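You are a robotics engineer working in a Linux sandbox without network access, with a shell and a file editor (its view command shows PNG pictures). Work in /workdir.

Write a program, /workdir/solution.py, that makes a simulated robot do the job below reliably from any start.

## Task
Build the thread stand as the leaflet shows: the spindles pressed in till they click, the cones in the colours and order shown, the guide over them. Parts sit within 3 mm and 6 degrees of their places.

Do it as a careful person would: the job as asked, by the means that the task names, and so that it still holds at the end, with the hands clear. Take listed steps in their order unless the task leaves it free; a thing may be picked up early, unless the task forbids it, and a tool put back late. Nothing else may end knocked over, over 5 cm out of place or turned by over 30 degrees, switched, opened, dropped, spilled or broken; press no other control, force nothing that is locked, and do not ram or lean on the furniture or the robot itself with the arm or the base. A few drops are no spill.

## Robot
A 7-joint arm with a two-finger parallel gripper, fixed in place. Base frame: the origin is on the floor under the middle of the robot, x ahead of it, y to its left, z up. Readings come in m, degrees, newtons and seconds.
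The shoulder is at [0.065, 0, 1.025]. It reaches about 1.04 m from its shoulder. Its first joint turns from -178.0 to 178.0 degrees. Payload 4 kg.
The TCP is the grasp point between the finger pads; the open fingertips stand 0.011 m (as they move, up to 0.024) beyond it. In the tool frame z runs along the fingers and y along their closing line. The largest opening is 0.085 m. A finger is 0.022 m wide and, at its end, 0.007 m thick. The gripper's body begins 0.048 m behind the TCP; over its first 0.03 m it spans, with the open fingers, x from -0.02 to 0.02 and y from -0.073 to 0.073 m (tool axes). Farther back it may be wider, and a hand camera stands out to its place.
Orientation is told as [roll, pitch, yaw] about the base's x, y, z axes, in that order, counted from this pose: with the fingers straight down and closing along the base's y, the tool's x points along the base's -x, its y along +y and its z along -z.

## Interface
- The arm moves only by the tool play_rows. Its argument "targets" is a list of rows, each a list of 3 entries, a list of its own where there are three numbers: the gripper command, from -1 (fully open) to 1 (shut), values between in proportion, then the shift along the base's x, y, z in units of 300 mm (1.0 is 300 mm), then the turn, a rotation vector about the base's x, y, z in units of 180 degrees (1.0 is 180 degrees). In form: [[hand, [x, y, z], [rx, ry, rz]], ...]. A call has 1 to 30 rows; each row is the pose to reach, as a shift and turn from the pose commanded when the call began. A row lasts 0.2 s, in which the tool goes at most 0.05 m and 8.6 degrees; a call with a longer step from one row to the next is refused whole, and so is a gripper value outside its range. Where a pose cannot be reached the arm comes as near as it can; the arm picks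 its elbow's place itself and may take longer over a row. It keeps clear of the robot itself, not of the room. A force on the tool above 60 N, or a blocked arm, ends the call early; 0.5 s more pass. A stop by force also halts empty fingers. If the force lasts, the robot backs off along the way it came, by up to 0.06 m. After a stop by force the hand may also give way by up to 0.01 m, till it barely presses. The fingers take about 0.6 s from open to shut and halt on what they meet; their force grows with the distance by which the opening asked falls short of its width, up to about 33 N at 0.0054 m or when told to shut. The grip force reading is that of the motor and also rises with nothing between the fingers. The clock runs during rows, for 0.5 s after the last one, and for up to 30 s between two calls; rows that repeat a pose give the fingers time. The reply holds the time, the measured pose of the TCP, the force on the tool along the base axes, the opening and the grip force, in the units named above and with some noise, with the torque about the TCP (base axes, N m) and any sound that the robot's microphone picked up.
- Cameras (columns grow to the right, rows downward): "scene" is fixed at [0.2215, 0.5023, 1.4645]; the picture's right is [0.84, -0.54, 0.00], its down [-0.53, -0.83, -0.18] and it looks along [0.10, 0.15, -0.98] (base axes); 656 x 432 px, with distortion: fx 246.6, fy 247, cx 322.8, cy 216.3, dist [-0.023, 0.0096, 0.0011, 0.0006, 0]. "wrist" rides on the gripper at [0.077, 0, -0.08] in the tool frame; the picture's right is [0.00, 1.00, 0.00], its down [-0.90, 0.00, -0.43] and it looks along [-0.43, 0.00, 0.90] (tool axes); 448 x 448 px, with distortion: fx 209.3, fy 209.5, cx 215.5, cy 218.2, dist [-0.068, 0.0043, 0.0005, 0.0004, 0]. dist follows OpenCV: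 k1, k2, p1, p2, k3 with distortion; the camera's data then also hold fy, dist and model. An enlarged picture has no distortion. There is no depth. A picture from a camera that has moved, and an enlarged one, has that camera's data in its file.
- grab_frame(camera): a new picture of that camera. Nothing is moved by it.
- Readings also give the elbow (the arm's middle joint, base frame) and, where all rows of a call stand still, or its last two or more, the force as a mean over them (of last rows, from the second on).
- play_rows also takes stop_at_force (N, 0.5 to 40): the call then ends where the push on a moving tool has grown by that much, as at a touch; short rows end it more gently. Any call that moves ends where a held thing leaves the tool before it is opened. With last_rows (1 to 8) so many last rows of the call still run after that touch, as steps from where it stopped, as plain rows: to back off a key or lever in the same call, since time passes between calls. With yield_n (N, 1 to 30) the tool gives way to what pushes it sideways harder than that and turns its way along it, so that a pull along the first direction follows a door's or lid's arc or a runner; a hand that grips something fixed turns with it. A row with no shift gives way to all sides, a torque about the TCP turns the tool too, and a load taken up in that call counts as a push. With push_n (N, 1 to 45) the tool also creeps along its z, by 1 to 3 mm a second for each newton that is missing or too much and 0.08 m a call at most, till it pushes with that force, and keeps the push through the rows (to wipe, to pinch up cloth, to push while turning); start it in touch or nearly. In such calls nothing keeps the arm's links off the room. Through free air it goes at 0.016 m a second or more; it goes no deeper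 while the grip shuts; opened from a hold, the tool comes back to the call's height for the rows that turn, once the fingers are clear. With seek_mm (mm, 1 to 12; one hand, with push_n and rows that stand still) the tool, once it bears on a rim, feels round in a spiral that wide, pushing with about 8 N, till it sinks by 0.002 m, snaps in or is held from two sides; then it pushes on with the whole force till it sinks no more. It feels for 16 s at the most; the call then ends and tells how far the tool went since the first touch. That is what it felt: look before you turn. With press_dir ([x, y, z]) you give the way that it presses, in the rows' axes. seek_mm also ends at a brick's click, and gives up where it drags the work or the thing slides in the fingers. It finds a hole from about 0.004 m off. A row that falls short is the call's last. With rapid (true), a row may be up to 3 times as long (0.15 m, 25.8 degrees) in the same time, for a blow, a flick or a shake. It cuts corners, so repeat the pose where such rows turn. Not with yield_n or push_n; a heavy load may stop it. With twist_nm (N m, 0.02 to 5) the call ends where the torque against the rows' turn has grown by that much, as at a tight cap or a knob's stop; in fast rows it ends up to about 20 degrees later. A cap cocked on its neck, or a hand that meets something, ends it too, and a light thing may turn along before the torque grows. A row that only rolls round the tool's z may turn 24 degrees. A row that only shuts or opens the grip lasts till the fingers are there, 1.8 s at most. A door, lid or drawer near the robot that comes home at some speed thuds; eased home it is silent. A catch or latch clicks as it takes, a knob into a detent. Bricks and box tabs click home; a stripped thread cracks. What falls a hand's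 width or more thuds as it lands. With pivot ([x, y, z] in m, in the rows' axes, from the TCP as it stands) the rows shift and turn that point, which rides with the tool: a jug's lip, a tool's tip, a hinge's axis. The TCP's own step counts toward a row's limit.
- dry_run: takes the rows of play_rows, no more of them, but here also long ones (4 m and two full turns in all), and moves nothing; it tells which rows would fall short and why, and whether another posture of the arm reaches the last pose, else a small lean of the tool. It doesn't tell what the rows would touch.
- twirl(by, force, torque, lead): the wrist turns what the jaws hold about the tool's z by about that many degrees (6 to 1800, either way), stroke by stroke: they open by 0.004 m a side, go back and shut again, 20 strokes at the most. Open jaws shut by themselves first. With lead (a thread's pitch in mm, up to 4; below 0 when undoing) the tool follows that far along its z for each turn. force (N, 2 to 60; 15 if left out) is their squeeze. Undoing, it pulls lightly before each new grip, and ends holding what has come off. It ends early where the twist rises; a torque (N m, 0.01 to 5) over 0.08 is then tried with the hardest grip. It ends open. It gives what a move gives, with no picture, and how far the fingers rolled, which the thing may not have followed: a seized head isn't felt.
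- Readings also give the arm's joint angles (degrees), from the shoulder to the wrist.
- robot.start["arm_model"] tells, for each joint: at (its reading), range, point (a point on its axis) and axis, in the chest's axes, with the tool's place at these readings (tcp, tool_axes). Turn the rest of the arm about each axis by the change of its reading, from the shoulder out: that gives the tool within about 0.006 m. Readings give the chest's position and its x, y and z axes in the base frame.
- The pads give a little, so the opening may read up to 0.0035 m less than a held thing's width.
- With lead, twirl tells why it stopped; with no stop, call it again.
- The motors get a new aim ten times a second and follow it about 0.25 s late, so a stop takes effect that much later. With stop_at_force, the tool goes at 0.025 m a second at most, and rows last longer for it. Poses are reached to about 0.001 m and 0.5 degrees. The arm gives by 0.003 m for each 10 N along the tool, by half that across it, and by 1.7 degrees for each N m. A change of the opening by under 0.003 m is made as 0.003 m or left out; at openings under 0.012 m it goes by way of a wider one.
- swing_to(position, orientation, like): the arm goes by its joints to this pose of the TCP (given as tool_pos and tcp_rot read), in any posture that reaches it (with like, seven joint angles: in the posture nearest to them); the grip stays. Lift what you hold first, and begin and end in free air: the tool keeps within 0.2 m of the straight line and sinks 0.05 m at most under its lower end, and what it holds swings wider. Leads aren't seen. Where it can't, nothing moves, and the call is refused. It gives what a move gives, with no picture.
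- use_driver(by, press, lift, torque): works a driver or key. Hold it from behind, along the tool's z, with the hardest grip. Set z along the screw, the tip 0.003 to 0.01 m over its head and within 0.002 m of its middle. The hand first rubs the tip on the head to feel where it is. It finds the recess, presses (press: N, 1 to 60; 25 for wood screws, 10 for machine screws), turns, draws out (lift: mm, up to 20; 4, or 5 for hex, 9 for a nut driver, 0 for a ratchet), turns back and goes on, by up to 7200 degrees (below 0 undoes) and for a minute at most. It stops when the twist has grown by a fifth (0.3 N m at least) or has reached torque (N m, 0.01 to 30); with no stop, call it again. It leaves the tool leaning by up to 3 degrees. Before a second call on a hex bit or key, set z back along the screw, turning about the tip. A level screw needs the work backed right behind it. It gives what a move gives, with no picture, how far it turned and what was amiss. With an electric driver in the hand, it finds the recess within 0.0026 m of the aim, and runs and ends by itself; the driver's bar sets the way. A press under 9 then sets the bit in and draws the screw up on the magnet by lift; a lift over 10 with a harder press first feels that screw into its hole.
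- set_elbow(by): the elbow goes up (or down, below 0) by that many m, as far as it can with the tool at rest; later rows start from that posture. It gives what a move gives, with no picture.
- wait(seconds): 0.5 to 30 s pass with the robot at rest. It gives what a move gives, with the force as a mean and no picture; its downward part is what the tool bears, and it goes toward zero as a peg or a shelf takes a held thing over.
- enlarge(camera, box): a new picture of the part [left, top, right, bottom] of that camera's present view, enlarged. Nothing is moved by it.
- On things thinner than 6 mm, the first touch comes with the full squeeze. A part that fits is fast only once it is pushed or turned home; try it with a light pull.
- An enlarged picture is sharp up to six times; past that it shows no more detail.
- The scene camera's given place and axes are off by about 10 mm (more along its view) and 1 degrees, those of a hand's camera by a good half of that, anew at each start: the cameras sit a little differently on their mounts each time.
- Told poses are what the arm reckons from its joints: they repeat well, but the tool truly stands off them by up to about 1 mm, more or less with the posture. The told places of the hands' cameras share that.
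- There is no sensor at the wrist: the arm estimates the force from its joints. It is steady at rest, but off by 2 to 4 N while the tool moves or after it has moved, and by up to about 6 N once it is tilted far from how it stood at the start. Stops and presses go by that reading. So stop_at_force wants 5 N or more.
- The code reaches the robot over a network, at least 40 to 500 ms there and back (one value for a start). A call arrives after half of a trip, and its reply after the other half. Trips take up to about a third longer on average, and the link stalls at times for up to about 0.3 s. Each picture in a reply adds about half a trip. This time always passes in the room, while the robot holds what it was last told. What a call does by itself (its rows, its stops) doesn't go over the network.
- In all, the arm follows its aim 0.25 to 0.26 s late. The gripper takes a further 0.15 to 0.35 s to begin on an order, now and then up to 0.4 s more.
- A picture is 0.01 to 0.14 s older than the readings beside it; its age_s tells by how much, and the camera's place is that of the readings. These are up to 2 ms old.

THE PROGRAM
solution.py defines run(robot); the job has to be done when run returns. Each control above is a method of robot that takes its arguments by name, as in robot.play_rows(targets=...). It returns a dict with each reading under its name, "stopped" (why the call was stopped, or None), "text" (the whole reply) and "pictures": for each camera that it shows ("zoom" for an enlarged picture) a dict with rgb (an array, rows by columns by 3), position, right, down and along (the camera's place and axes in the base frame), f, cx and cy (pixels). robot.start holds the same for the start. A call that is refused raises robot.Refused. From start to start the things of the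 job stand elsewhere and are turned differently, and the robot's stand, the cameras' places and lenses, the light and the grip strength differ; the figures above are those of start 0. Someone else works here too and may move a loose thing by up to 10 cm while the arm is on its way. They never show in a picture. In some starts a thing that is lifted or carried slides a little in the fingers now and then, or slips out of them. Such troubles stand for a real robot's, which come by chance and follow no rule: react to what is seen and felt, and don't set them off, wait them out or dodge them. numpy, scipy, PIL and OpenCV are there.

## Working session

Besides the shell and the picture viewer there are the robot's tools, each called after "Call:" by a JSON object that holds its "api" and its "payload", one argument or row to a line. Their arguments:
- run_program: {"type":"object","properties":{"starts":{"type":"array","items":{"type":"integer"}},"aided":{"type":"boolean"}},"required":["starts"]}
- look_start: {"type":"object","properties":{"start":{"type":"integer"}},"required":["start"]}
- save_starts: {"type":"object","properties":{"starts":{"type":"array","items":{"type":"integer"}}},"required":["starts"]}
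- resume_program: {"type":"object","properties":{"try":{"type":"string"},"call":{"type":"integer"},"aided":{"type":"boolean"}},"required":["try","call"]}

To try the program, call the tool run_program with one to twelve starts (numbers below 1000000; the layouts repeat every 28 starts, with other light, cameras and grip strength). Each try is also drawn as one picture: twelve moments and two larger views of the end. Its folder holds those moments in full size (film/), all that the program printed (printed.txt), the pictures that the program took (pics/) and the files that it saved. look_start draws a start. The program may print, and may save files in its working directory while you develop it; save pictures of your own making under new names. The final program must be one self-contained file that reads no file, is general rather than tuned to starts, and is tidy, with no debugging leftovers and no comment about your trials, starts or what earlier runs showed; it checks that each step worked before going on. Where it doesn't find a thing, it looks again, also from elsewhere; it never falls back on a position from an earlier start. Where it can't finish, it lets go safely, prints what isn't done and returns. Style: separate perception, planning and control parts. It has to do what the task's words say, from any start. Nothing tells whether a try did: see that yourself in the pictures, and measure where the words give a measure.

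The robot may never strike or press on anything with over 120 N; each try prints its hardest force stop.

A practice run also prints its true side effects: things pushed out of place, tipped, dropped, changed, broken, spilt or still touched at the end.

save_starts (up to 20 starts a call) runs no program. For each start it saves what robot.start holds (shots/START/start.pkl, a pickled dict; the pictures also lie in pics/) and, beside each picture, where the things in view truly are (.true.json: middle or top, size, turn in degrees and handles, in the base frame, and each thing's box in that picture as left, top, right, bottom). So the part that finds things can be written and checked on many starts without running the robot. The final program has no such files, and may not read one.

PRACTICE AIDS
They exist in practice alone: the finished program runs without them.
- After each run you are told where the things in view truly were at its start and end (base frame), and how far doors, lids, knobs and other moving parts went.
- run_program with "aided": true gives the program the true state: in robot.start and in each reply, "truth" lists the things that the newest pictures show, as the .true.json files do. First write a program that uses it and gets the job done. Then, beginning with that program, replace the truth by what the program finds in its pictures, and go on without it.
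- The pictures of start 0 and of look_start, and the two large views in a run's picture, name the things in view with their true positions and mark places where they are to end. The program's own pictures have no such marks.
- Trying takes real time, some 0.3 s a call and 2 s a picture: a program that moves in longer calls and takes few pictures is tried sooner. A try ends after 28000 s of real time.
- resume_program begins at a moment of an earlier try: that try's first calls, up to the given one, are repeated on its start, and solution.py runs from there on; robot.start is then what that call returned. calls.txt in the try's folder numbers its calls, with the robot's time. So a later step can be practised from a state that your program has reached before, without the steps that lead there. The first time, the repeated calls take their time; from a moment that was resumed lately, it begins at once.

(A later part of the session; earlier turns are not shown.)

```bash
cd /workdir && python3 build.py harness.py && cat src/f_control.py
```

```text
2453 lines
from e_planning import *  # LINK

# ======================================================================================================
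# Control
# ======================================================================================================

READ_AXES = np.diag([-1.0, 1.0, -1.0])   # the tool's axes where its orientation reads 0, 0, 0
FULL_WIDTH = 85                          # the fingers' largest opening, mm
OVER = 6 * MM                            # how far over a seat's mouth the felt way down begins
# Where to try a mouth, one place after the other: at its middle, then on two rings round it.
HOPS = np.vstack([np.zeros(3), heading(np.arange(6) * 60 * DEG) * 1.8 * MM,
                  heading((np.arange(6) + 0.5) * 60 * DEG) * 3.2 * MM])


class Setback(Exception):
    """A step didn't work out, and can be tried again after a new look."""


class Arm:
    """Moves the tool and the fingers, and keeps the latest readings.

    aim, opening: the commanded pose and the commanded opening (mm); pose, width: the measured ones.
    offset: the steady shift and turn, in base axes, from the pose that is read to the one that the camera tells.
    """

    def __init__(self, robot):
        self.robot, self.kinematics = robot, Kinematics(robot.start)
        self.clicked, self.held_up, self.held_width, self.offset = False, False, None, np.zeros((2, 3))
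        self.note(robot.start)
        self.aim, self.opening = self.pose, FULL_WIDTH

    def note(self, reply):
        axes = Rotation.from_euler("xyz", reply["tcp_rot"], degrees=True).as_matrix() @ READ_AXES
        self.reading, self.joints = pose(reply["tool_pos"], axes), np.radians(reply["joint angles"])
        self.width, self.force = reply["width"] / MM, np.array(reply["wrist_force"])
        self.stopped = reply["stopped"] or ("out of reach" if "out of reach" in reply.get("text", "") else None)
        self.clicked |= "snap" in str(reply.get("heard"))

    def call(self, control, **arguments):
        try:
            self.note(control(**arguments))
        except self.robot.Refused as refusal:
            raise Setback(f"the robot refused a move ({refusal})") from refusal

    @property
    def pose(self):
        return pose(self.reading[:3, 3] + self.offset[0], turn(self.offset[1]) @ self.reading[:3, :3])

    @property
    def holds(self):
        return self.held_width is not None and self.width > 0.35 * self.held_width

    def off(self, tool):
        return np.linalg.norm((self.pose - tool)[:3, 3])

    def play(self, tools, **options):
        """Runs through tool poses that are a row apart. Returns whether it got to the last one without a stop."""
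        fingers = float(1 - 2 * self.opening / FULL_WIDTH)
        for first in range(0, len(tools), 30):
            batch = tools[first:first + 30]
            shifts, turns = (batch[:, :3, 3] - self.aim[:3, 3]) / 0.3, turn_between(self.aim, batch) / np.pi
            rows = [[fingers, shift.tolist(), turn_.tolist()] for shift, turn_ in zip(shifts, turns)]
            self.call(self.robot.play_rows, targets=rows, **options)
            self.aim = self.pose if self.stopped else batch[-1]
            if self.held_width is not None and not self.holds:
                raise Setback("the part slipped out of the fingers")
            if self.stopped:
                return False
        return True

    def move(self, stops, pace=1.0, fingers_first=False):
        """Goes through the stops in free air and comes to rest."""
        stops = [self.aim] + [b for a, b in itertools.pairwise([self.aim, *stops]) if np.abs(a - b).max() > 1e-5]
        tools = self.kinematics.sweep(stops, eased=True, pace=pace) if len(stops) > 1 else np.array(stops)
        if not self.play(np.array([self.aim] * fingers_first + [*tools, tools[-1]])) or self.off(tools[-1]) > 7 * MM:
            self.held_up, reason = True, self.stopped or "it touched something"
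            self.back_off([stops[0], *tools])
            raise Setback(f"the arm was held up ({reason})")
        gap = (self.pose - self.aim)[:3, 3]
        self.aim = shifted(self.aim, gap if np.linalg.norm(gap) > 2.5 * MM else 0.25 * gap)

    def back_off(self, tools):
        """Goes back a little along the tool poses that it has just failed to run through."""
        gaps = np.array([self.off(tool) for tool in tools])
        passed = [tool for tool, gap in zip(tools[:gaps.argmin()], gaps) if gap > 20 * MM]
        if self.play(self.kinematics.sweep([self.aim, passed[-1] if passed else tools[0]], eased=True, pace=0.5)):
            self.aim = self.pose

    def feel(self, start, way, depths, force):
        """Goes to a nearby pose and from there through the depths along a direction, till it meets the force."""
        tools = [*self.kinematics.sweep([self.aim, start]), *shifted(start, np.multiply.outer(depths, way))]
        free = self.play(np.array(tools), stop_at_force=force)
        if not free:
            self.aim = shifted(start, way * ((self.pose - start)[:3, 3] @ way))
        return free

    def shift(self, by):
        """A short straight step, in touch or not."""
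        self.play(np.array([shifted(self.aim, by)] * 2))

    def ease_off(self):
        """Stops pushing on what the tool touches."""
        if self.off(self.aim) > 2.5 * MM:
            self.move([self.pose], pace=0.3)

    def shut(self):
        self.opening = 0
        self.play(np.array([self.aim] * 2))

    def wait(self, seconds):
        self.call(self.robot.wait, seconds=seconds)

    def swing(self, tool, joints):
        """Goes by the joints to a pose and a posture."""
        angles = Rotation.from_matrix(tool[:3, :3] @ READ_AXES).as_euler("xyz", degrees=True)
        self.call(self.robot.swing_to, position=tool[:3, 3].tolist(), orientation=angles.tolist(),
                  like=np.degrees(joints).tolist())
        self.aim = tool if self.off(tool) < 2.5 * MM else self.pose


def creep(length, slowly=0.0):
    """Depths for a felt move over a length, in short steps over its first stretch."""
    rest = np.linspace(slowly, length, int((length - slowly) / (20 * MM)) + 2)[1:]
    return np.r_[np.arange(2 * MM, slowly, 2 * MM), rest]


class Hand:
    """The moves that are made in touch with things."""
    TOUCH = 7           # force that counts as a touch, N
    PUSH = 16           # push that a gripped part bears without sliding in the fingers, N
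    FIRM = 50           # hardest push with the fingertips, N

    def __init__(self, arm):
        self.arm = arm

    def height_over(self, tool):
        return self.arm.pose[2, 3] - tool[2, 3]

    def grip(self, tool, width):
        """From where it hovers, goes to a tool pose and closes the fingers on a part of this width (mm)."""
        arm, hover, opening = self.arm, raised(tool, -HOVER), self.arm.opening
        arm.feel(hover, tool[:3, 2], creep(HOVER), self.TOUCH)
        if arm.off(tool) > 3 * MM:
            arm.move([hover], pace=0.5)
            raise Setback("the hand met something on its way to the part")
        arm.shut()
        if not max(width - 9, 0.35 * width) < arm.width < width + 5:
            self.let_go(opening)
            raise Setback("the fingers didn't close on the part")
        arm.held_width = width

    def lift(self, height, opening):
        """Lifts the gripped part; if it is caught, puts it back and opens to a width (mm)."""
        arm, start = self.arm, self.arm.aim
        if not arm.feel(start, UP, creep(height), 2 * self.TOUCH):
            arm.move([start], pace=0.3)
            self.let_go(opening)
            raise Setback("the part is caught on something")

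    def let_go(self, opening):
        """Opens to a width (mm) and backs away along the fingers."""
        arm = self.arm
        arm.ease_off()
        arm.opening, arm.held_width = min(opening, FULL_WIDTH), None
        arm.move([raised(arm.aim, -HOVER)], pace=0.6, fingers_first=True)

    def lower(self, tool, entry, foot):
        """Lowers the held part along the upright line through a tool pose. Returns whether it came to bear.

        foot: the part's lower end in the tool's frame, which is kept on its line though the tool leans a little.
        """
        arm = self.arm
        lean = (arm.aim - arm.pose)[:3, :3] @ foot
        start = pose(tool[:3, 3] + lean + UP * (entry + OVER), arm.aim[:3, :3])
        return not arm.feel(start, -UP, creep(OVER + entry + 16 * MM, slowly=2 * OVER), self.TOUCH)

    def insert(self, tool, seat, foot, tries):
        """From over its mouth, brings the held part into a seat, where the tool has this pose.

        Returns False, with the part lifted again, if there was nothing to bear it.
        """
        arm, arm.clicked = self.arm, False
        for hop in HOPS[:tries]:
            bears = self.lower(shifted(tool, hop), seat.entry, foot) or seat.kind.clicks
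            if not arm.clicked and (seat.kind.clicks or self.height_over(tool) > 3 * MM):
                arm.feel(arm.aim, -UP, creep(self.height_over(tool) + 26 * MM, slowly=16 * MM), self.PUSH)
            if arm.clicked or self.height_over(tool) < seat.entry - 5 * MM:
                break
            arm.move([shifted(arm.aim, UP * (min(seat.entry, 15 * MM) + OVER))], pace=0.5)
        else:
            raise Setback(f"the {seat.name} didn't find its way in")
        home = arm.clicked or (bears and self.height_over(tool) < 4 * MM)
        drawn = not home and arm.feel(arm.aim, UP, creep(seat.entry + 2 * GAP - self.height_over(tool)), self.PUSH)
        if drawn and bears:
            raise Setback(f"the {seat.name} didn't go home")
        return not drawn

    def press(self, tool):
        """From over a tool pose, pushes straight down with the shut fingertips, till it clicks or at the hardest.

        Returns whether what it pressed on is now as low as the pose says.
        """
        arm, arm.clicked, unloaded = self.arm, False, self.arm.force
        above = arm.aim
        arm.feel(above, -UP, creep(self.height_over(tool) + 12 * MM), self.TOUCH)
        start = arm.pose
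        for _ in range(16):
            missing = self.FIRM - (arm.force - unloaded)[2]
            if arm.clicked or missing < 1 or self.height_over(tool) < -7 * MM:
                break
            arm.shift((start - arm.pose)[:3, 3] * (1, 1, 0) - UP * np.clip(0.6 * missing, 1.5, 5) * MM)
        arm.ease_off()
        home = arm.clicked or abs(self.height_over(tool)) < 2.5 * MM
        arm.move([above], pace=0.5)
        return home


class Eyes:
    """Takes pictures with the hand's camera and the fixed one."""

    def __init__(self, robot, arm):
        self.robot, self.arm, self.camera = robot, arm, Camera()
        self.pairs = []     # for each picture so far, the tool's pose as read and the camera's as told
        self.latest = self.view(robot.start["pictures"]["wrist"])

    @property
    def mount(self):
        """The hand camera's pose in the tool's frame."""
        return inverse(self.latest.tool) @ self.latest.pose

    def hand(self):
        return hand_shape(int(round(self.arm.width)))

    def from_pose(self, tool):
        """A stand-in for the view from a tool pose, to tell what it would show."""
        return self.latest.carried(tool, self.hand())

    def view(self, picture):
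        view = View(picture, self.camera)
        self.pairs.append((self.arm.reading, view.told))
        told_mount, self.arm.offset = reconcile(*np.swapaxes(self.pairs, 0, 1))
        view.tool = view.told @ inverse(told_mount)
        view.covers = [(self.hand(), view.tool)]
        return view

    def look(self):
        self.latest = self.view(self.robot.grab_frame(camera="wrist")["pictures"]["wrist"])
        return self.latest

    def look_closely(self, points, detail=0.0):
        """An enlarged picture that holds the points, with pixels no finer than `detail` (m) there."""
        view = self.from_pose(self.arm.pose)
        pixels = np.clip(view.project(points), 0, view.size)
        finest = detail / view.pixel_size(points.mean(0)) * view.size.min()
        side = int(np.clip(max(np.ptp(pixels, axis=0).max() + 24, finest), view.size.min() / 5.5, view.size.min()))
        corner = np.clip((pixels.min(0) + pixels.max(0) - side) / 2, 0, view.size - side).astype(int)
        reply = self.robot.enlarge(camera="wrist", box=[*corner.tolist(), *(corner + side).tolist()])
        return self.view(reply["pictures"]["zoom"])

    def look_at(self, kind, frame):
        """A whole picture, and an enlarged one of a part at this pose."""
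        return [self.look(), self.look_closely(apply(frame, kind.shape.corners), kind.detail * MM)]

    def look_from_above(self):
        return View(self.robot.grab_frame(camera="scene")["pictures"]["scene"], Camera())
```

Call:
{"api": "run_program", "payload": {
  "starts": [1014],
  "aided": true
}}

```text
start 1014: the program ran to its end; ended at 845 s after 373 calls; force stops 0; side effects: none; picture: runs/029_start1014/film.png
truly, at the start (base frame, m): cone holder middle [0.365, 0.322, 0.77], turned -176.0 degrees; white thread cone middle [0.021, 0.639, 0.805], turned -147.0 degrees; cone holder middle [0.463, 0.181, 0.768], turned -22.0 degrees; red thread cone middle [0.259, 0.883, 0.761], turned -44.0 degrees; cone holder middle [0.459, 0.372, 0.77], turned -45.0 degrees; yellow thread cone middle [0.09, 0.6, 0.805], turned -45.0 degrees; cone holder middle [0.542, 0.308, 0.77], turned 169.0 degrees; blue thread cone middle [0.162, 0.693, 0.805], turned -128.0 degrees; mast middle [0.293, 0.505, 0.764], turned -132.0 degrees; thread guide middle [0.223, 0.441, 0.757], turned 136.0 degrees; spindle middle [0.508, 0.458, 0.805], turned -45.0 degrees; spindle middle [0.538, 0.428, 0.805], turned -45.0 degrees; spindle middle [0.568, 0.398, 0.805], turned -45.0 degrees; spindle middle [0.599, 0.367, 0.805], turned -45.0 degrees
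truly, at the end (base frame, m): cone holder middle [0.321, 0.586, 0.788], turned -119.0 degrees; white thread cone middle [0.269, 0.638, 0.827], turned -142.0 degrees; cone holder middle [0.373, 0.534, 0.788], turned -52.0 degrees; red thread cone middle [0.32, 0.586, 0.827], turned -45.0 degrees; cone holder middle [0.425, 0.481, 0.788], turned -39.0 degrees; yellow thread cone middle [0.373, 0.533, 0.827], turned -44.0 degrees; cone holder middle [0.269, 0.638, 0.788], turned 174.0 degrees; blue thread cone middle [0.425, 0.481, 0.827], turned -126.0 degrees; mast middle [0.382, 0.595, 0.888], turned 45.0 degrees; thread guide middle [0.362, 0.575, 1.001], turned -45.0 degrees; spindle middle [0.425, 0.481, 0.81], turned -45.0 degrees; spindle middle [0.373, 0.533, 0.81], turned -45.0 degrees; spindle middle [0.321, 0.586, 0.81], turned -39.0 degrees; spindle middle [0.268, 0.638, 0.81], turned -45.0 degrees; thread stand job board middle [0.302, 0.515, 0.758], turned -45.0 degrees; thread stand base middle [0.358, 0.57, 0.773], turned -45.0 degrees
The thread stand is built.
calls 373 real 3147 cpu 201 MB 274
```

```bash
cd /workdir && python3 build.py && md5sum solution.py && awk '{t=$2; printf "%s:%s(%.1f) ", $1, substr($4,1,4), t-p; p=t} END {print ""}' runs/028_start1014/calls.txt | fold -w 200; ls runs/028_start1014/film; ls runs/028_start1014/pics | tr '\n' ' '; cat src/g_job.py
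```

```text
2397 lines
16d280158666f95645b97addc045bc95  solution.py
1:grab(0.3) 2:play(6.9) 3:swin(2.0) 4:play(2.1) 5:grab(0.3) 6:play(3.0) 7:grab(0.4) 8:enla(0.7) 9:play(4.9) 10:grab(0.4) 11:play(3.8) 12:grab(0.4) 13:play(5.9) 14:grab(0.3) 15:play(34.3) 16:grab(0.4) 
17:enla(0.7) 18:play(4.5) 19:play(2.0) 20:grab(0.5) 21:enla(0.5) 22:play(3.2) 23:play(5.8) 24:grab(0.4) 25:enla(0.5) 26:play(2.6) 27:enla(0.3) 28:play(1.7) 29:enla(0.3) 30:grab(0.6) 31:play(2.9) 32:pl
ay(2.7) 33:play(2.7) 34:play(2.7) 35:grab(0.3) 36:enla(0.7) 37:play(6.1) 38:grab(0.4) 39:enla(0.6) 40:play(4.5) 41:play(1.8) 42:grab(0.4) 43:enla(0.6) 44:play(3.3) 45:play(5.0) 46:grab(0.4) 47:enla(0.
5) 48:play(2.5) 49:enla(0.4) 50:play(1.6) 51:enla(0.5) 52:grab(0.5) 53:play(3.0) 54:play(2.9) 55:play(2.7) 56:play(2.7) 57:grab(0.5) 58:enla(0.6) 59:play(4.7) 60:grab(0.3) 61:enla(0.8) 62:play(4.5) 63
:play(1.7) 64:grab(0.5) 65:enla(0.5) 66:play(3.3) 67:play(4.3) 68:grab(0.4) 69:enla(0.6) 70:play(2.7) 71:enla(0.4) 72:play(1.7) 73:enla(0.4) 74:grab(0.6) 75:play(3.0) 76:play(2.8) 77:play(2.7) 78:play
(2.7) 79:grab(0.4) 80:enla(0.6) 81:play(4.0) 82:grab(0.3) 83:enla(0.6) 84:play(4.5) 85:play(1.9) 86:grab(0.4) 87:enla(0.6) 88:play(3.3) 89:play(3.6) 90:grab(0.4) 91:enla(0.6) 92:play(2.6) 93:enla(0.4)
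 94:play(1.7) 95:enla(0.5) 96:grab(0.5) 97:play(3.1) 98:play(2.9) 99:play(2.4) 100:play(2.8) 101:grab(0.6) 102:enla(0.6) 103:play(7.9) 104:grab(0.4) 105:enla(0.5) 106:play(4.5) 107:play(2.4) 108:grab(
0.4) 109:enla(0.6) 110:play(3.3) 111:play(3.2) 112:grab(0.3) 113:enla(0.6) 114:play(2.5) 115:enla(0.5) 116:play(1.6) 117:enla(0.5) 118:grab(0.5) 119:play(2.6) 120:play(6.4) 121:play(2.7) 122:grab(0.3)
 123:enla(0.6) 124:play(9.7) 125:grab(0.4) 126:enla(0.6) 127:play(4.2) 128:play(1.7) 129:grab(0.4) 130:enla(0.7) 131:play(3.3) 132:play(5.1) 133:grab(0.5) 134:enla(0.5) 135:swin(2.8) 136:swin(1.7) 137
:swin(1.7) 138:play(1.6) 139:enla(0.5) 140:play(1.8) 141:enla(0.4) 142:grab(0.6) 143:play(2.8) 144:play(6.3) 145:play(2.8) 146:grab(0.4) 147:enla(0.6) 148:play(8.8) 149:grab(0.4) 150:enla(0.6) 151:pla
y(4.3) 152:play(2.5) 153:grab(0.4) 154:enla(0.7) 155:play(3.2) 156:play(5.2) 157:grab(0.3) 158:enla(0.7) 159:play(2.6) 160:enla(0.4) 161:play(1.7) 162:enla(0.4) 163:grab(0.6) 164:play(2.7) 165:play(6.
4) 166:play(2.6) 167:grab(0.4) 168:enla(0.6) 169:play(6.5) 170:grab(0.4) 171:enla(0.5) 172:play(4.4) 173:play(1.7) 174:grab(0.4) 175:enla(0.6) 176:play(3.2) 177:play(4.4) 178:grab(0.4) 179:enla(0.6) 1
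80:play(2.8) 181:enla(0.4) 182:play(1.6) 183:enla(0.4) 184:grab(0.6) 185:play(3.0) 186:play(6.2) 187:play(2.7) 188:grab(0.4) 189:enla(0.6) 190:play(6.8) 191:grab(0.4) 192:enla(0.5) 193:play(4.6) 194:p
lay(2.2) 195:grab(0.3) 196:enla(0.6) 197:play(3.2) 198:play(2.1) 199:wait(1.9) 200:play(2.9) 201:grab(0.4) 202:play(4.2) 203:grab(0.3) 204:play(6.3) 205:grab(0.4) 206:enla(0.6) 207:play(4.5) 208:play(
2.2) 209:grab(0.3) 210:enla(0.6) 211:play(3.4) 212:play(4.6) 213:grab(0.5) 214:enla(0.5) 215:play(2.6) 216:enla(0.4) 217:play(1.8) 218:enla(0.4) 219:grab(0.6) 220:play(2.6) 221:play(6.1) 222:play(2.6)
 223:grab(0.4) 224:enla(0.5) 225:play(6.1) 226:grab(0.3) 227:enla(0.6) 228:play(4.4) 229:play(2.3) 230:grab(0.3) 231:enla(0.8) 232:play(3.3) 233:play(3.9) 234:grab(0.5) 235:enla(0.6) 236:play(2.6) 237
:enla(0.5) 238:play(1.7) 239:enla(0.4) 240:grab(0.7) 241:play(2.6) 242:play(6.3) 243:play(2.7) 244:grab(0.3) 245:enla(0.6) 246:play(3.9) 247:grab(0.4) 248:enla(0.6) 249:play(4.4) 250:play(2.2) 251:gra
b(0.3) 252:enla(0.7) 253:play(3.5) 254:play(2.2) 255:wait(1.9) 256:play(2.9) 257:grab(0.4) 258:play(4.1) 259:grab(0.5) 260:play(5.2) 261:grab(0.4) 262:enla(0.6) 263:play(4.7) 264:play(2.3) 265:grab(0.
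5) 266:enla(0.5) 267:play(3.4) 268:play(4.1) 269:grab(0.4) 270:enla(0.6) 271:play(2.8) 272:enla(0.4) 273:play(1.6) 274:enla(0.4) 275:grab(0.5) 276:play(2.6) 277:play(6.1) 278:play(2.6) 279:grab(0.5) 2
80:enla(0.6) 281:play(34.6) 282:grab(0.5) 283:enla(0.5) 284:play(4.3) 285:play(2.4) 286:grab(0.3) 287:enla(0.6) 288:play(3.3) 289:play(7.0) 290:play(1.0) 291:grab(0.5) 292:enla(0.5) 293:play(2.3) 294:
play(2.8) 295:play(2.7) 296:grab(0.4) 297:enla(0.6) 298:play(8.0) 299:grab(0.3) 300:enla(0.7) 301:play(4.2) 302:play(2.2) 303:grab(0.4) 304:enla(0.5) 305:play(3.4) 306:play(7.0) 307:play(1.1) 308:grab
(0.4) 309:enla(0.6) 310:play(2.6) 311:enla(0.4) 312:play(1.6) 313:enla(0.5) 314:grab(0.6) 315:play(2.9) 316:play(6.1) 317:play(2.7) 318:grab(0.5) 319:enla(0.5) 320:play(5.1) 321:enla(0.5) 322:play(4.4
) 323:enla(0.4) 324:play(7.7) 325:swin(3.8) 326:play(5.9) 327:grab(0.3) 328:enla(0.6) 329:play(4.5) 330:play(1.9) 331:grab(0.3) 332:enla(0.6) 333:play(3.2) 334:play(7.2) 335:play(2.5) 336:grab(0.5) 33
7:enla(0.5) 338:play(2.8) 339:enla(0.4) 340:play(1.7) 341:enla(0.4) 342:grab(0.6) 343:play(2.7) 344:play(3.6) 345:play(2.7) 346:grab(0.4) 347:enla(0.6) 348:play(9.6) 349:grab(0.4) 350:enla(0.5) 351:pl
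ay(4.4) 352:play(1.9) 353:grab(0.3) 354:enla(0.6) 355:play(3.4) 356:play(6.9) 357:play(2.1) 358:grab(0.3) 359:enla(0.6) 360:play(2.7) 361:play(2.9) 362:play(2.7) 363:grab(0.4) 364:enla(0.5) 365:play(7
.8) 366:play(2.9) 367:grab(0.4) 368:enla(0.6) 369:play(4.4) 370:play(1.8) 371:grab(0.3) 372:enla(0.5) 373:play(3.4) 374:play(5.7) 375:grab(0.4) 376:enla(0.5) 377:play(2.9) 378:enla(0.4) 379:play(1.6) 
380:enla(0.4) 381:grab(0.6) 382:play(3.0) 383:play(3.4) 384:play(2.8) 385:grab(0.3) 386:enla(0.6) 387:play(4.2) 388:enla(0.4) 389:play(4.6) 390:enla(0.3) 391:play(4.9) 392:swin(3.0) 
00_0s.png
01_21s.png
02_78s.png
03_115s.png
04_154s.png
05_198s.png
06_260s.png
07_329s.png
08_409s.png
09_565s.png
10_729s.png
11_864s.png
000_scene.json 000_scene.png 000_wrist.json 000_wrist.png 001_scene.json 001_scene.png 006_wrist.json 006_wrist.png 009_wrist.json 009_wrist.png 010_zoom.json 010_zoom.png 013_wrist.json 013_wrist.png 015_wrist.json 015_wrist.png 018_wrist.json 018_wrist.png 021_wrist.json 021_wrist.png 022_zoom.json 022_zoom.png 026_wrist.json 026_wrist.png 027_zoom.json 027_zoom.png 032_wrist.json 032_wrist.png 033_zoom.json 033_zoom.png 035_zoom.json 035_zoom.png 038_zoom.json 038_zoom.png 039_wrist.json 039_wrist.png 046_wrist.json 046_wrist.png 047_zoom.json 047_zoom.png 050_wrist.json 050_wrist.png 051_zoom.json 051_zoom.png 055_wrist.json 055_wrist.png 056_zoom.json 056_zoom.png 060_wrist.json 060_wrist.png 061_zoom.json 061_zoom.png 063_zoom.json 063_zoom.png 065_zoom.json 065_zoom.png 066_wrist.json 066_wrist.png 073_wrist.json 073_wrist.png 074_zoom.json 074_zoom.png 076_wrist.json 076_wrist.png 077_zoom.json 077_zoom.png 081_wrist.json 081_wrist.png 082_zoom.json 082_zoom.png 086_wrist.json 086_wrist.png 087_zoom.json 087_zoom.png 089_zoom.json 089_zoom.png 091_zoom.json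 091_zoom.png 092_wrist.json 092_wrist.png 098_wrist.json 098_wrist.png 099_zoom.json 099_zoom.png 102_wrist.json 102_wrist.png 103_zoom.json 103_zoom.png 106_wrist.json 106_wrist.png 107_zoom.json 107_zoom.png 111_wrist.json 111_wrist.png 112_zoom.json 112_zoom.png 114_zoom.json 114_zoom.png 116_zoom.json 116_zoom.png 117_wrist.json 117_wrist.png 123_wrist.json 123_wrist.png 124_zoom.json 124_zoom.png 127_wrist.json 127_wrist.png 128_zoom.json 128_zoom.png 131_wrist.json 131_wrist.png 132_zoom.json 132_zoom.png 136_wrist.json 136_wrist.png 137_zoom.json 137_zoom.png 139_zoom.json 139_zoom.png 141_zoom.json 141_zoom.png 142_wrist.json 142_wrist.png 147_wrist.json 147_wrist.png 148_zoom.json 148_zoom.png 150_wrist.json 150_wrist.png 152_zoom.json 152_zoom.png 155_wrist.json 155_wrist.png 156_zoom.json 156_zoom.png 160_wrist.json 160_wrist.png 161_zoom.json 161_zoom.png 166_zoom.json 166_zoom.png 168_zoom.json 168_zoom.png 169_wrist.json 169_wrist.png 174_wrist.json 174_wrist.png 175_zoom.json 175_zoom.png 177_wrist.json 177_wrist.png 178_zoom.json 178_zoom.png 182_wrist.json 182_wrist.png 183_zoom.json 183_zoom.png 186_wrist.json 186_wrist.png 187_zoom.json 187_zoom.png 189_zoom.json 189_zoom.png 192_zoom.json 192_zoom.png 193_wrist.json 193_wrist.png 197_wrist.json 197_wrist.png 198_zoom.json 198_zoom.png 201_wrist.json 201_wrist.png 202_zoom.json 202_zoom.png 205_wrist.json 205_wrist.png 206_zoom.json 206_zoom.png 209_wrist.json 209_wrist.png 210_zoom.json 210_zoom.png 213_zoom.json 213_zoom.png 215_zoom.json 215_zoom.png 216_wrist.json 216_wrist.png 220_wrist.json 220_wrist.png 221_zoom.json 221_zoom.png 224_wrist.json 224_wrist.png 225_zoom.json 225_zoom.png 228_wrist.json 228_wrist.png 229_zoom.json 229_zoom.png 234_wrist.json 234_wrist.png 237_wrist.json 237_wrist.png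 239_wrist.json 239_wrist.png 240_zoom.json 240_zoom.png 243_wrist.json 243_wrist.png 244_zoom.json 244_zoom.png 248_wrist.json 248_wrist.png 249_zoom.json 249_zoom.png 251_zoom.json 251_zoom.png 253_zoom.json 253_zoom.png 254_wrist.json 254_wrist.png 258_wrist.json 258_wrist.png 259_zoom.json 259_zoom.png 262_wrist.json 262_wrist.png 263_zoom.json 263_zoom.png 266_wrist.json 266_wrist.png 267_zoom.json 267_zoom.png 270_wrist.json 270_wrist.png 271_zoom.json 271_zoom.png 273_zoom.json 273_zoom.png 275_zoom.json 275_zoom.png 276_wrist.json 276_wrist.png 281_wrist.json 281_wrist.png 282_zoom.json 282_zoom.png 284_wrist.json 284_wrist.png 285_zoom.json 285_zoom.png 288_wrist.json 288_wrist.png 289_zoom.json 289_zoom.png 295_wrist.json 295_wrist.png 297_wrist.json 297_wrist.png 299_wrist.json 299_wrist.png 300_zoom.json 300_zoom.png 303_wrist.json 303_wrist.png 304_zoom.json 304_zoom.png 308_wrist.json 308_wrist.png 309_zoom.json 309_zoom.png 311_zoom.json 311_zoom.png 313_zoom.json 313_zoom.png 314_wrist.json 314_wrist.png 318_wrist.json 318_wrist.png 319_zoom.json 319_zoom.png 322_wrist.json 322_wrist.png 323_zoom.json 323_zoom.png 326_wrist.json 326_wrist.png 327_zoom.json 327_zoom.png 331_wrist.json 331_wrist.png 332_zoom.json 332_zoom.png 336_wrist.json 336_wrist.png 337_zoom.json 337_zoom.png 340_wrist.json 340_wrist.png 341_zoom.json 341_zoom.png 344_wrist.json 344_wrist.png 345_zoom.json 345_zoom.png 349_wrist.json 349_wrist.png 350_zoom.json 350_zoom.png 352_zoom.json 352_zoom.png 354_zoom.json 354_zoom.png 355_wrist.json 355_wrist.png 360_wrist.json 360_wrist.png 361_zoom.json 361_zoom.png 363_zoom.json 363_zoom.png 365_zoom.json 365_zoom.png 369_wrist.json 369_wrist.png 370_zoom.json 370_zoom.png 374_wrist.json 374_wrist.png 375_zoom.json 375_zoom.png 379_wrist.json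 379_wrist.png 380_zoom.json 380_zoom.png 382_zoom.json 382_zoom.png 384_zoom.json 384_zoom.png 385_wrist.json 385_wrist.png 389_wrist.json 389_wrist.png 390_zoom.json 390_zoom.png 393_wrist.json 393_wrist.png 394_zoom.json 394_zoom.png 397_wrist.json 397_wrist.png 398_zoom.json 398_zoom.png 402_wrist.json 402_wrist.png 403_zoom.json 403_zoom.png 407_wrist.json 407_wrist.png 408_zoom.json 408_zoom.png 412_wrist.json 412_wrist.png 413_zoom.json 413_zoom.png 416_wrist.json 416_wrist.png 417_zoom.json 417_zoom.png 420_wrist.json 420_wrist.png 421_zoom.json 421_zoom.png 423_zoom.json 423_zoom.png 425_zoom.json 425_zoom.png 426_wrist.json 426_wrist.png 430_wrist.json 430_wrist.png 431_zoom.json 431_zoom.png 433_zoom.json 433_zoom.png 436_zoom.json 436_zoom.png from f_control import *  # LINK

# ======================================================================================================
# The job
# ======================================================================================================

# Viewpoints in the table's frame: the point looked at and the camera's place (mm), and the hand's roll (degrees).
BASE_LOOK = ((0, -30, 0), (0, -70, 440), 0)
LEAFLET_LOOKS = [((30, 110, 90), (30, -190, 420), 0), ((60, 110, 50), (120, -150, 330), 0)]
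SIDE_LOOKS = [((-250, -40, 20), (-290, -70, 360), 60), ((0, -70, 0), (150, -200, 240), 0),
              ((170, -50, 0), (260, -90, 300), -70)]
CORNER_LOOKS = [((280, -140, 0), (240, -150, 330), 0), ((290, 130, 0), (300, 20, 330), 0),
                ((-280, 130, 20), (-270, -10, 340), 0), ((-280, -140, 20), (-250, -170, 330), 0)]
STAND_LOOKS = [((0, -15, 120), (-110, -260, 380), 0), ((0, -15, 120), (150, -250, 380), 0)]


class Job:
    """Runs the steps of the leaflet, and starts a step afresh after each setback."""
    MOST_IDLE = 30          # steps in a row that bring no further part into its place
    MOST_SEARCHES = 5       # searches in a row for a part that is due
    MOST_MISSES = 3         # setbacks with a part in the hand before it is parked, and then before it is put back
    CENTRED = 1.8           # how far off its spindle a cone may seem to stand when it is let go, mm
    STILL_CENTRED = 3.0     # the same when the whole stand is seen from afar

    def __init__(self, robot):
        self.arm = Arm(robot)
        self.hand, self.eyes = Hand(self.arm), Eyes(robot, self.arm)
        self.world = self.planner = None
        self.first_views = []     # those of the survey
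        self.held = None          # the load while a part is in the hand
        self.gripped = None       # that part's pose in the tool's frame when it was gripped, or after a slide
        self.taken_at = None      # the tool's pose over the place that it came from
        self.bound_for = None     # the seat that it is meant for
        self.misses = 0           # the setbacks since it was taken
        self.searches = 0         # the searches since a part was last taken
        self.lost_at = None       # where a missing part was last known
        self.goal = None          # the tool pose at which a part is being taken or left
        self.inspected = False    # whether the stand has been looked over since it last changed

    # Getting about

    @property
    def load(self):
        return self.held or Load(max(self.arm.width, self.arm.opening))

    def try_going(self, tool):
        way = self.planner.route(self.arm.joints, self.arm.aim, tool, self.load)
        if way:
            self.planner.failed.append(tool)    # until it is reached
            self.arm.move(way[0])
            self.planner.failed.pop()
        return bool(way)

    def insist(self, attempt):
        """The outcome of an attempt; if it fails and the elbow has a better place, that of a second one from there."""
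        outcome = attempt()
        postures = [] if outcome else self.planner.swivels(self.arm.joints)
        with suppress(Setback):
            for joints in postures:
                self.arm.swing(self.arm.aim, joints)
        return attempt() if postures else outcome

    def go(self, tool):
        if not self.insist(lambda: self.try_going(tool)):
            raise Setback("there is no free way for the arm")

    def rise(self, height):
        """Goes straight up as far toward a height as the arm can."""
        arm = self.arm
        for share in (1, 0.6, 0.3, 0):
            higher = shifted(arm.aim, UP * max(share * (height - arm.aim[2, 3]), 8 * MM))
            if arm.kinematics.follow(arm.joints, arm.kinematics.sweep([arm.aim, higher])) is not None:
                arm.move([higher])
                return

    def repose(self):
        """Brings the empty hand high over the table and the arm into its best posture."""
< truncated lines 120-187 >
...se = pose(base[:3, 3], axes_from(UP, base[:3, 0]))
        leaflet = find_leaflet(views, world.base)
        world.leaflet = world.leaflet if leaflet is None else leaflet
        self.eyes.camera.white = paper_white(views, world.leaflet)
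        Search(views, world).find_missing()
        if world.missing():
            Search(views + self.looks(CORNER_LOOKS), world).find_missing()
        world.seats, self.first_views = stand_seats(order), views[::-1]

    def forget(self, part):
        self.lost_at = part.middle
        self.world.parts.remove(part)
        self.world.unseat(part)

    def looks_again(self):
        """Views from where those of the survey were taken, each with its forerunner."""
        views, self.arm.opening = [], FULL_WIDTH
        for earlier in self.first_views:
            if self.go_to_any([earlier.tool]) is not None:
                views.append(self.eyes.look())
                views[-1].earlier = earlier
        return views

    def search_rounds(self):
        """Views for a search: round where a part was lost, as in the survey, and of the table's corners."""
        if self.lost_at is not None and (SPINDLES, "steel") not in self.world.missing():
            spot = apply(inverse(self.world.table), self.lost_at) / MM * (1, 1, 0)
            yield self.looks([(spot, spot + (x, -70, 330), roll) for x, roll in ((-90, 30), (90, -30))])
        yield self.looks_again()
        yield self.looks(CORNER_LOOKS)

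    def search(self):
        """Looks for missing parts, from ever more places."""
        world, views = self.world, []
        self.searches += 1
        for more in self.search_rounds():
            for view in more:
                for part in vanished(view, world):
                    self.forget(part)
            views += more
            Search(views, world).find_missing()
            if not world.missing():
                break
        self.lost_at = None

    # Moving a part

    def plan(self, parts, seats):
        """The best transfer that the arm can carry out, from its present posture or from its best one."""
        hub, best_joints = self.planner.hub()
        for way in self.planner.options(parts, seats):
            if self.planner.rehearse(self.arm.joints, self.arm.aim, way):
                return way
            if self.planner.rehearse(best_joints, hub, way):
                self.repose()
                if self.planner.rehearse(self.arm.joints, self.arm.aim, way):
                    return way
        self.forget(parts[0])
        raise Setback(f"there is no way to take the {seats[0].kind.name}")

    def approach(self, way):
        """Goes to a part, makes sure that it and its neighbours are there, and returns the tool pose to take it."""
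        part, expected = way.part, way.part.pose
        self.go(raised(way.take, -HOVER))
        views = self.eyes.look_at(part.kind, part.pose)
        gone = [] if relocate(views, self.world, part) else [part]
        gone += [other for other in vanished(views[0], self.world) if other is not part]
        for other in gone:
            self.forget(other)
        tool = part.pose @ inverse(expected) @ way.take
        if gone or np.linalg.norm((tool - way.take)[:3, 3]) > 7 * MM:
            self.goal = None
            raise Setback("a part isn't where it was")
        return tool

    def take(self, way):
        """Picks a part up, and sees how it lies in the hand before it leaves its place."""
        arm, part, load = self.arm, way.part, way.load
        arm.opening = opening = min(way.grip.width + way.opening, FULL_WIDTH)
        self.goal = way.take
        tool = self.approach(way)
        self.hand.grip(tool, way.grip.width)
        self.held, self.taken_at, self.bound_for, self.misses = load, shifted(tool, UP * way.lift), way.seat, 0
        expected = shifted(arm.pose @ load.held, -UP * self.hand.height_over(tool))
        views = self.eyes.look_at(part.kind, expected)
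        load.held = self.gripped = locate_gripped(views, part.kind.shape, expected, self.world.bodies(part))
        part.pose = views[-1].tool @ load.held
        self.world.unseat(part)
        self.searches = 0
        self.hand.lift(way.lift, opening)

    def places_for(self, part):
        """Sets of seats for the held part, the most wanted first; the last is where it came from."""
        if self.misses < self.MOST_MISSES:
            due = [seat for seat in self.world.next_seats() if seat.takes(part)]
            if self.bound_for in due or self.bound_for not in self.world.seats:
                yield [self.bound_for]
            yield due
        yield self.planner.parkings(part)
        yield [self.planner.parking(part, part.pose)]

    def choose_seat(self):
        """Where to leave the held part, and the tool's pose there."""
        for seats in self.places_for(self.held.part):
            found = self.insist(lambda: self.planner.delivery(self.arm.joints, self.arm.aim, self.held, seats))
            if found:
                return found
        raise Setback("there is no place to leave the part")

    def measure_load(self, views):
        """Sees how the part lies in the hand, and returns how far that is from what was thought."""
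        load, shape = self.held, self.held.part.kind.shape
        held = locate_in_hand(views, shape, self.gripped)
        if held is None:
            raise Setback("the part doesn't show in the hand")
        for view in views:
            view.covers.append((shape, view.tool @ held))
        if shape.travel(self.gripped, held) > 3 * MM:
            self.gripped = held
        slide, load.held = shape.travel(load.held, held), held
        return slide

    def carry(self):
        """Brings the held part over its seat, and looks at it and at the base there."""
        load = self.held
        for _ in range(3):
            self.bound_for, self.goal = self.choose_seat()
            self.go(shifted(self.goal, UP * (self.bound_for.entry + self.bound_for.rise)))
            views = self.eyes.look_at(load.part.kind, self.arm.pose @ load.held)
            if self.measure_load(views) < 15 * MM:
                track_base(views[:1], self.world, (3, 3, 2, 0.1, 0.1, 1), load.part)
                return
        raise Setback("the part keeps sliding in the fingers")

    def sight(self, seat):
        """Measures the held part and the seat's mouth together, from two places."""
        world, load, shape = self.world, self.held, seat.kind.shape
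        leave = self.planner.aligned(self.arm.aim, load, seat)
        end = shape.corners[np.linalg.norm(shape.corners, axis=1) < 115 * MM]
        mouth = world.mouth_of(seat) + heading(np.arange(4) * np.pi / 2) * 14 * MM
        views = []
        for tool in self.planner.sights(load, leave, seat, self.eyes.from_pose):
            self.go(tool)
            points = np.vstack([apply(self.arm.pose @ load.held, end), mouth])
            views.append(self.eyes.look_closely(points, seat.kind.detail * MM))
        views.append(self.eyes.look())
        self.measure_load(views)
        if not locate_mouth(views, world, seat, load.part) and not self.misses:
            raise Setback(f"the seat of the {seat.name} doesn't show clearly")
        if seat.kind is GUIDES:
            self.judge(seat.carrier, seat.carrier.part.pose, self.CENTRED)

    def judge(self, seat, frame, slack):
        """Makes sure that a seat's part, seen at a pose, sits right; if it doesn't, it counts as loose."""
        if not sits_right(self.world, seat, frame, slack + 0.4 * seat.amiss):
            seat.part.pose, seat.amiss = frame, seat.amiss + 1
            self.world.unseat(seat.part)
            raise Setback(f"the {seat.name} doesn't sit right")

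    def check(self, seat, views, slack):
        """Makes sure that the views show a seat's part in its place; if they don't show it, it counts as missing."""
        frame, borne = locate_seated(views, self.world, seat.part)
        if borne < 0.5:
            self.forget(seat.part)
            raise Setback(f"the {seat.name} isn't in its seat")
        self.judge(seat, frame, slack)
        if seat.kind is MASTS:
            seat.part.pose = frame

    def release(self, place):
        """Lets go of the held part, which then stands at a pose, and returns views of it."""
        load, self.held, self.goal = self.held, None, None
        load.part.pose = place
        self.hand.let_go(load.width + OPEN_TO_LEAVE)
        return self.eyes.look_at(load.part.kind, place)

    def bring_over(self, seat):
        """Lines the held part up just over a seat, and returns the tool pose at which it will be home."""
        leave = self.planner.aligned(self.arm.aim, self.held, seat)
        self.go(shifted(leave, UP * (seat.entry + OVER)))
        return leave

    def fit(self, seat):
        load = self.held
        self.sight(seat)
        if not self.hand.insert(self.bring_over(seat), seat, load.held[:3, 3], tries=1 + 6 * self.misses):
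            if seat.kind is GUIDES:
                self.forget(seat.carrier.part)
            raise Setback(f"the {seat.name} met nothing at its seat")
        seat.part, seat.pressed, self.inspected = load.part, self.arm.clicked, False
        views = self.release(self.world.place_of(seat))
        if not seat.pressed:
            self.check(seat, views, self.CENTRED)
        self.planner.failed, self.planner.parked = [], 0

    def park(self, seat):
        load = self.held
        self.hand.lower(self.bring_over(seat), seat.entry, np.zeros(3))
        self.planner.parked += 1
        if not relocate(self.release(self.arm.pose @ load.held), self.world, load.part):
            self.forget(load.part)
            raise Setback(f"the {seat.name} isn't where it was left")

    def put_back(self):
        """Sets the held part down by feel where it was taken, or else on whatever is under it."""
        arm, load = self.arm, self.held
        if self.misses == 2 * self.MOST_MISSES:
            self.try_going(self.taken_at)
        arm.feel(arm.aim, -UP, creep(self.hand.height_over(self.world.table)), Hand.TOUCH)
        self.release(arm.pose @ load.held)
        self.forget(load.part)

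    def deliver(self):
        """Puts the held part into its seat, or down on a free place, and checks that it is there."""
        if self.misses >= 2 * self.MOST_MISSES:
            self.put_back()
        else:
            self.carry()
            (self.fit if self.bound_for in self.world.seats else self.park)(self.bound_for)

    def press_home(self, seat):
        """Presses a part that stands in its seat, but hasn't clicked, with the fingertips."""
        self.arm.opening, tools = 0, self.planner.pressings(seat.part)
        above = self.go_to_any(shifted(tools, UP * 2 * GAP))
        seat.pressed = above is not None and self.hand.press(shifted(above, -UP * 2 * GAP))
        if not seat.pressed:
            self.forget(seat.part)
            raise Setback(f"the {seat.name} can't be pressed home")

    # The whole

    def take_stock(self, setback):
        """After a setback: gives things time to come to rest, and notes whether the part has left the hand."""
        print(f"Setback: {setback}")
        if self.arm.held_up:
            self.lost_at = self.arm.pose[:3, 3]
        if self.goal is not None:
            self.planner.failed.append(self.goal)
            self.goal = None
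        if self.held is None:
            return
        self.misses += 1
        self.arm.wait(1)
        if not self.arm.holds:
            if self.arm.held_width is not None:
                self.held.part.pose = self.arm.pose @ self.held.held
                self.forget(self.held.part)
            self.held = self.arm.held_width = None

    def inspect(self):
        """Looks the stand over, and empties the seats whose parts don't sit right."""
        world = self.world
        shown = [seat for seat in world.seats if seat.part is not None and seat.kind in (CONES, GUIDES)]
        bodies = [(BASE, world.base)] + [(seat.kind.shape, seat.part.pose) for seat in shown]
        views = self.looks(STAND_LOOKS, np.vstack([apply(frame, shape.corners) for shape, frame in bodies]))
        if not track_base(views, world, (3, 3, 2, 0.1, 0.1, 1)):
            raise Setback("the stand doesn't show")
        for seat in shown:
            self.check(seat, views, self.STILL_CENTRED)
        self.inspected = True

    def advance(self):
        """Does the next thing that is due. Returns whether there is more that can be done."""
        world = self.world
        if world is None or not world.seats:
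            self.survey()
        elif self.held is not None:
            self.deliver()
        elif self.arm.held_up:
            self.repose()
        elif self.lost_at is not None:
            self.search()
        elif unpressed := [seat for seat in world.seats if seat.part is not None and not seat.done]:
            self.press_home(unpressed[0])
        elif not self.inspected and all(seat.kind is MASTS for seat in world.next_seats()):
            self.inspect()
        elif seats := world.next_seats():
            parts = [part for part in world.loose() if any(seat.takes(part) for seat in seats)]
            if parts:
                self.take(self.plan(parts, seats))
            elif self.searches < self.MOST_SEARCHES:
                self.search()
            else:
                return False
        else:
            return False
        return True

    def build(self):
        """Goes on until the stand is built, or until it no longer makes any progress."""
        idle = best = 0
        while idle < self.MOST_IDLE:
            try:
                if not self.advance():
                    return
            except Setback as setback:
                self.take_stock(setback)
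            placed = sum(seat.done for seat in self.world.seats) if self.world else 0
            idle, best = (0, placed) if placed > best else (idle + 1, best)

    def withdraw(self):
        """Empties the hand and takes it clear of the work."""
        self.misses = max(self.misses, self.MOST_MISSES)
        for _ in range(3 * self.MOST_MISSES):
            try:
                if self.held is not None:
                    self.deliver()
                if self.planner is not None:
                    self.repose()
                return
            except Setback as setback:
                self.take_stock(setback)
        print("The hand may not be clear of the work.")

    def report(self):
        if self.world is None or not self.world.seats:
            return "Nothing is built, as the kit and its leaflet couldn't be made out."
        undone = [seat.name for seat in self.world.seats if not seat.done]
        return f"Not in place: {', '.join(undone)}." if undone else "The thread stand is built."


def run(robot):
    job = Job(robot)
    try:
        job.build()
    finally:
        job.withdraw()
        print(job.report())
```

```bash
cd /workdir && cat > solution.py <<'EOF'
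def run(robot):
    print(robot.start.get("text"))
    print(robot.start.get("stopped"), robot.start.get("wrist_force"))
EOF
```

```text
(no output)
```

Call:
{"api": "resume_program", "payload": {
  "try": "028_start1014",
  "call": 317
}}

```text
start 1014: the program ran to its end; ended at 695 s after 0 calls; force stops 2, the hardest at 70 N; side effects: none; picture: runs/030_start1014/film.png
truly, at the start (base frame, m): cone holder middle [0.365, 0.322, 0.77], turned -176.0 degrees; white thread cone middle [0.021, 0.639, 0.805], turned -147.0 degrees; cone holder middle [0.463, 0.181, 0.768], turned -22.0 degrees; red thread cone middle [0.259, 0.883, 0.761], turned -44.0 degrees; cone holder middle [0.459, 0.372, 0.77], turned -45.0 degrees; yellow thread cone middle [0.09, 0.6, 0.805], turned -45.0 degrees; cone holder middle [0.542, 0.308, 0.77], turned 169.0 degrees; blue thread cone middle [0.162, 0.693, 0.805], turned -128.0 degrees; mast middle [0.293, 0.505, 0.764], turned -132.0 degrees; thread guide middle [0.223, 0.441, 0.757], turned 136.0 degrees; spindle middle [0.508, 0.458, 0.805], turned -45.0 degrees; spindle middle [0.538, 0.428, 0.805], turned -45.0 degrees; spindle middle [0.568, 0.398, 0.805], turned -45.0 degrees; spindle middle [0.599, 0.367, 0.805], turned -45.0 degrees
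truly, at the end (base frame, m): cone holder middle [0.373, 0.534, 0.788], turned -139.0 degrees; white thread cone middle [0.268, 0.638, 0.827], turned -141.0 degrees; cone holder middle [0.321, 0.586, 0.788], turned -37.0 degrees; red thread cone middle [0.321, 0.584, 0.827], turned -81.0 degrees; cone holder middle [0.425, 0.482, 0.788], turned -39.0 degrees; yellow thread cone middle [0.373, 0.533, 0.827], turned -43.0 degrees; cone holder middle [0.268, 0.639, 0.788], turned 174.0 degrees; blue thread cone middle [0.426, 0.481, 0.827], turned -126.0 degrees; mast middle [0.293, 0.505, 0.764], turned -132.0 degrees; thread guide middle [0.223, 0.441, 0.757], turned 136.0 degrees; spindle middle [0.321, 0.586, 0.81], turned -45.0 degrees; thread stand job board middle [0.302, 0.515, 0.758], turned -45.0 degrees; thread stand base middle [0.358, 0.57, 0.773], turned -45.0 degrees; thread stand leaflet middle [0.484, 0.696, 0.873], turned -45.0 degrees; green thread cone middle [0.136, 0.766, 0.805], turned -45.0 degrees
time_s: 694.9
tool_pos: [0.2781, 0.5455, 0.9065]
tcp_rot: [0.9, 46.1, -134.5]
wrist_force: [2.3, 2.4, -1.4]
wrist_torque: [0.02, 0.23, -0.18]
width: 0.054
grip_force: 0.1
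joint angles: [66.8, 33.6, -20.4, 114.2, 102.6, 36.9, -126.2]
elbow: [0.156, 0.2101, 1.376]
joints allow a turn about the tool's z of: [50.0, -320.0]
chest position: [0.0002, -0.0, 1.0248]
chest axes: [[1.0, 0.0, 0.0], [0.0, 1.0, 0.0], [0.0, 0.0, 1.0]]
stops so far: 2, the hardest at 70 N
None [2.3, 2.4, -1.4]
```

Call:
{"api": "resume_program", "payload": {
  "try": "028_start1014",
  "call": 285
}}

```text
start 1014: the program ran to its end; ended at 627 s after 0 calls; force stops 2, the hardest at 70 N; side effects: cones red is still touched; picture: runs/031_start1014/film.png
truly, at the start (base frame, m): cone holder middle [0.365, 0.322, 0.77], turned -176.0 degrees; white thread cone middle [0.021, 0.639, 0.805], turned -147.0 degrees; cone holder middle [0.463, 0.181, 0.768], turned -22.0 degrees; red thread cone middle [0.259, 0.883, 0.761], turned -44.0 degrees; cone holder middle [0.459, 0.372, 0.77], turned -45.0 degrees; yellow thread cone middle [0.09, 0.6, 0.805], turned -45.0 degrees; cone holder middle [0.542, 0.308, 0.77], turned 169.0 degrees; blue thread cone middle [0.162, 0.693, 0.805], turned -128.0 degrees; mast middle [0.293, 0.505, 0.764], turned -132.0 degrees; thread guide middle [0.223, 0.441, 0.757], turned 136.0 degrees; spindle middle [0.508, 0.458, 0.805], turned -45.0 degrees; spindle middle [0.538, 0.428, 0.805], turned -45.0 degrees; spindle middle [0.568, 0.398, 0.805], turned -45.0 degrees; spindle middle [0.599, 0.367, 0.805], turned -45.0 degrees
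truly, at the end (base frame, m): red thread cone middle [0.255, 0.887, 0.762], turned -48.0 degrees; cone holder middle [0.425, 0.482, 0.788], turned -39.0 degrees; yellow thread cone middle [0.373, 0.533, 0.827], turned -43.0 degrees; blue thread cone middle [0.426, 0.481, 0.827], turned -126.0 degrees; mast middle [0.293, 0.505, 0.764], turned -132.0 degrees; thread guide middle [0.223, 0.441, 0.757], turned 136.0 degrees; green thread cone middle [0.136, 0.766, 0.805], turned -45.0 degrees; thread stand leaflet middle [0.484, 0.696, 0.873], turned -45.0 degrees; thread stand base middle [0.358, 0.57, 0.773], turned -45.0 degrees; thread stand job board middle [0.302, 0.515, 0.758], turned -45.0 degrees
time_s: 626.7
tool_pos: [0.2403, 0.8745, 0.7711]
tcp_rot: [-17.4, 31.3, -144.7]
wrist_force: [1.7, 2.7, 0.6]
mean force: [1.58, 2.01, 0.02]
wrist_torque: [-0.23, 0.19, 0.17]
width: 0.05
grip_force: 36.7
joint angles: [74.5, 83.4, -43.7, 23.7, 63.1, 48.0, -59.4]
elbow: [0.1781, 0.4, 1.0769]
joints allow a turn about the tool's z of: [120.0, -230.0]
chest position: [0.0002, -0.0001, 1.0248]
chest axes: [[1.0, 0.0, 0.0], [0.0, 1.0, 0.0001], [0.0, -0.0001, 1.0]]
stops so far: 2, the hardest at 70 N
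None [1.7, 2.7, 0.6]
```

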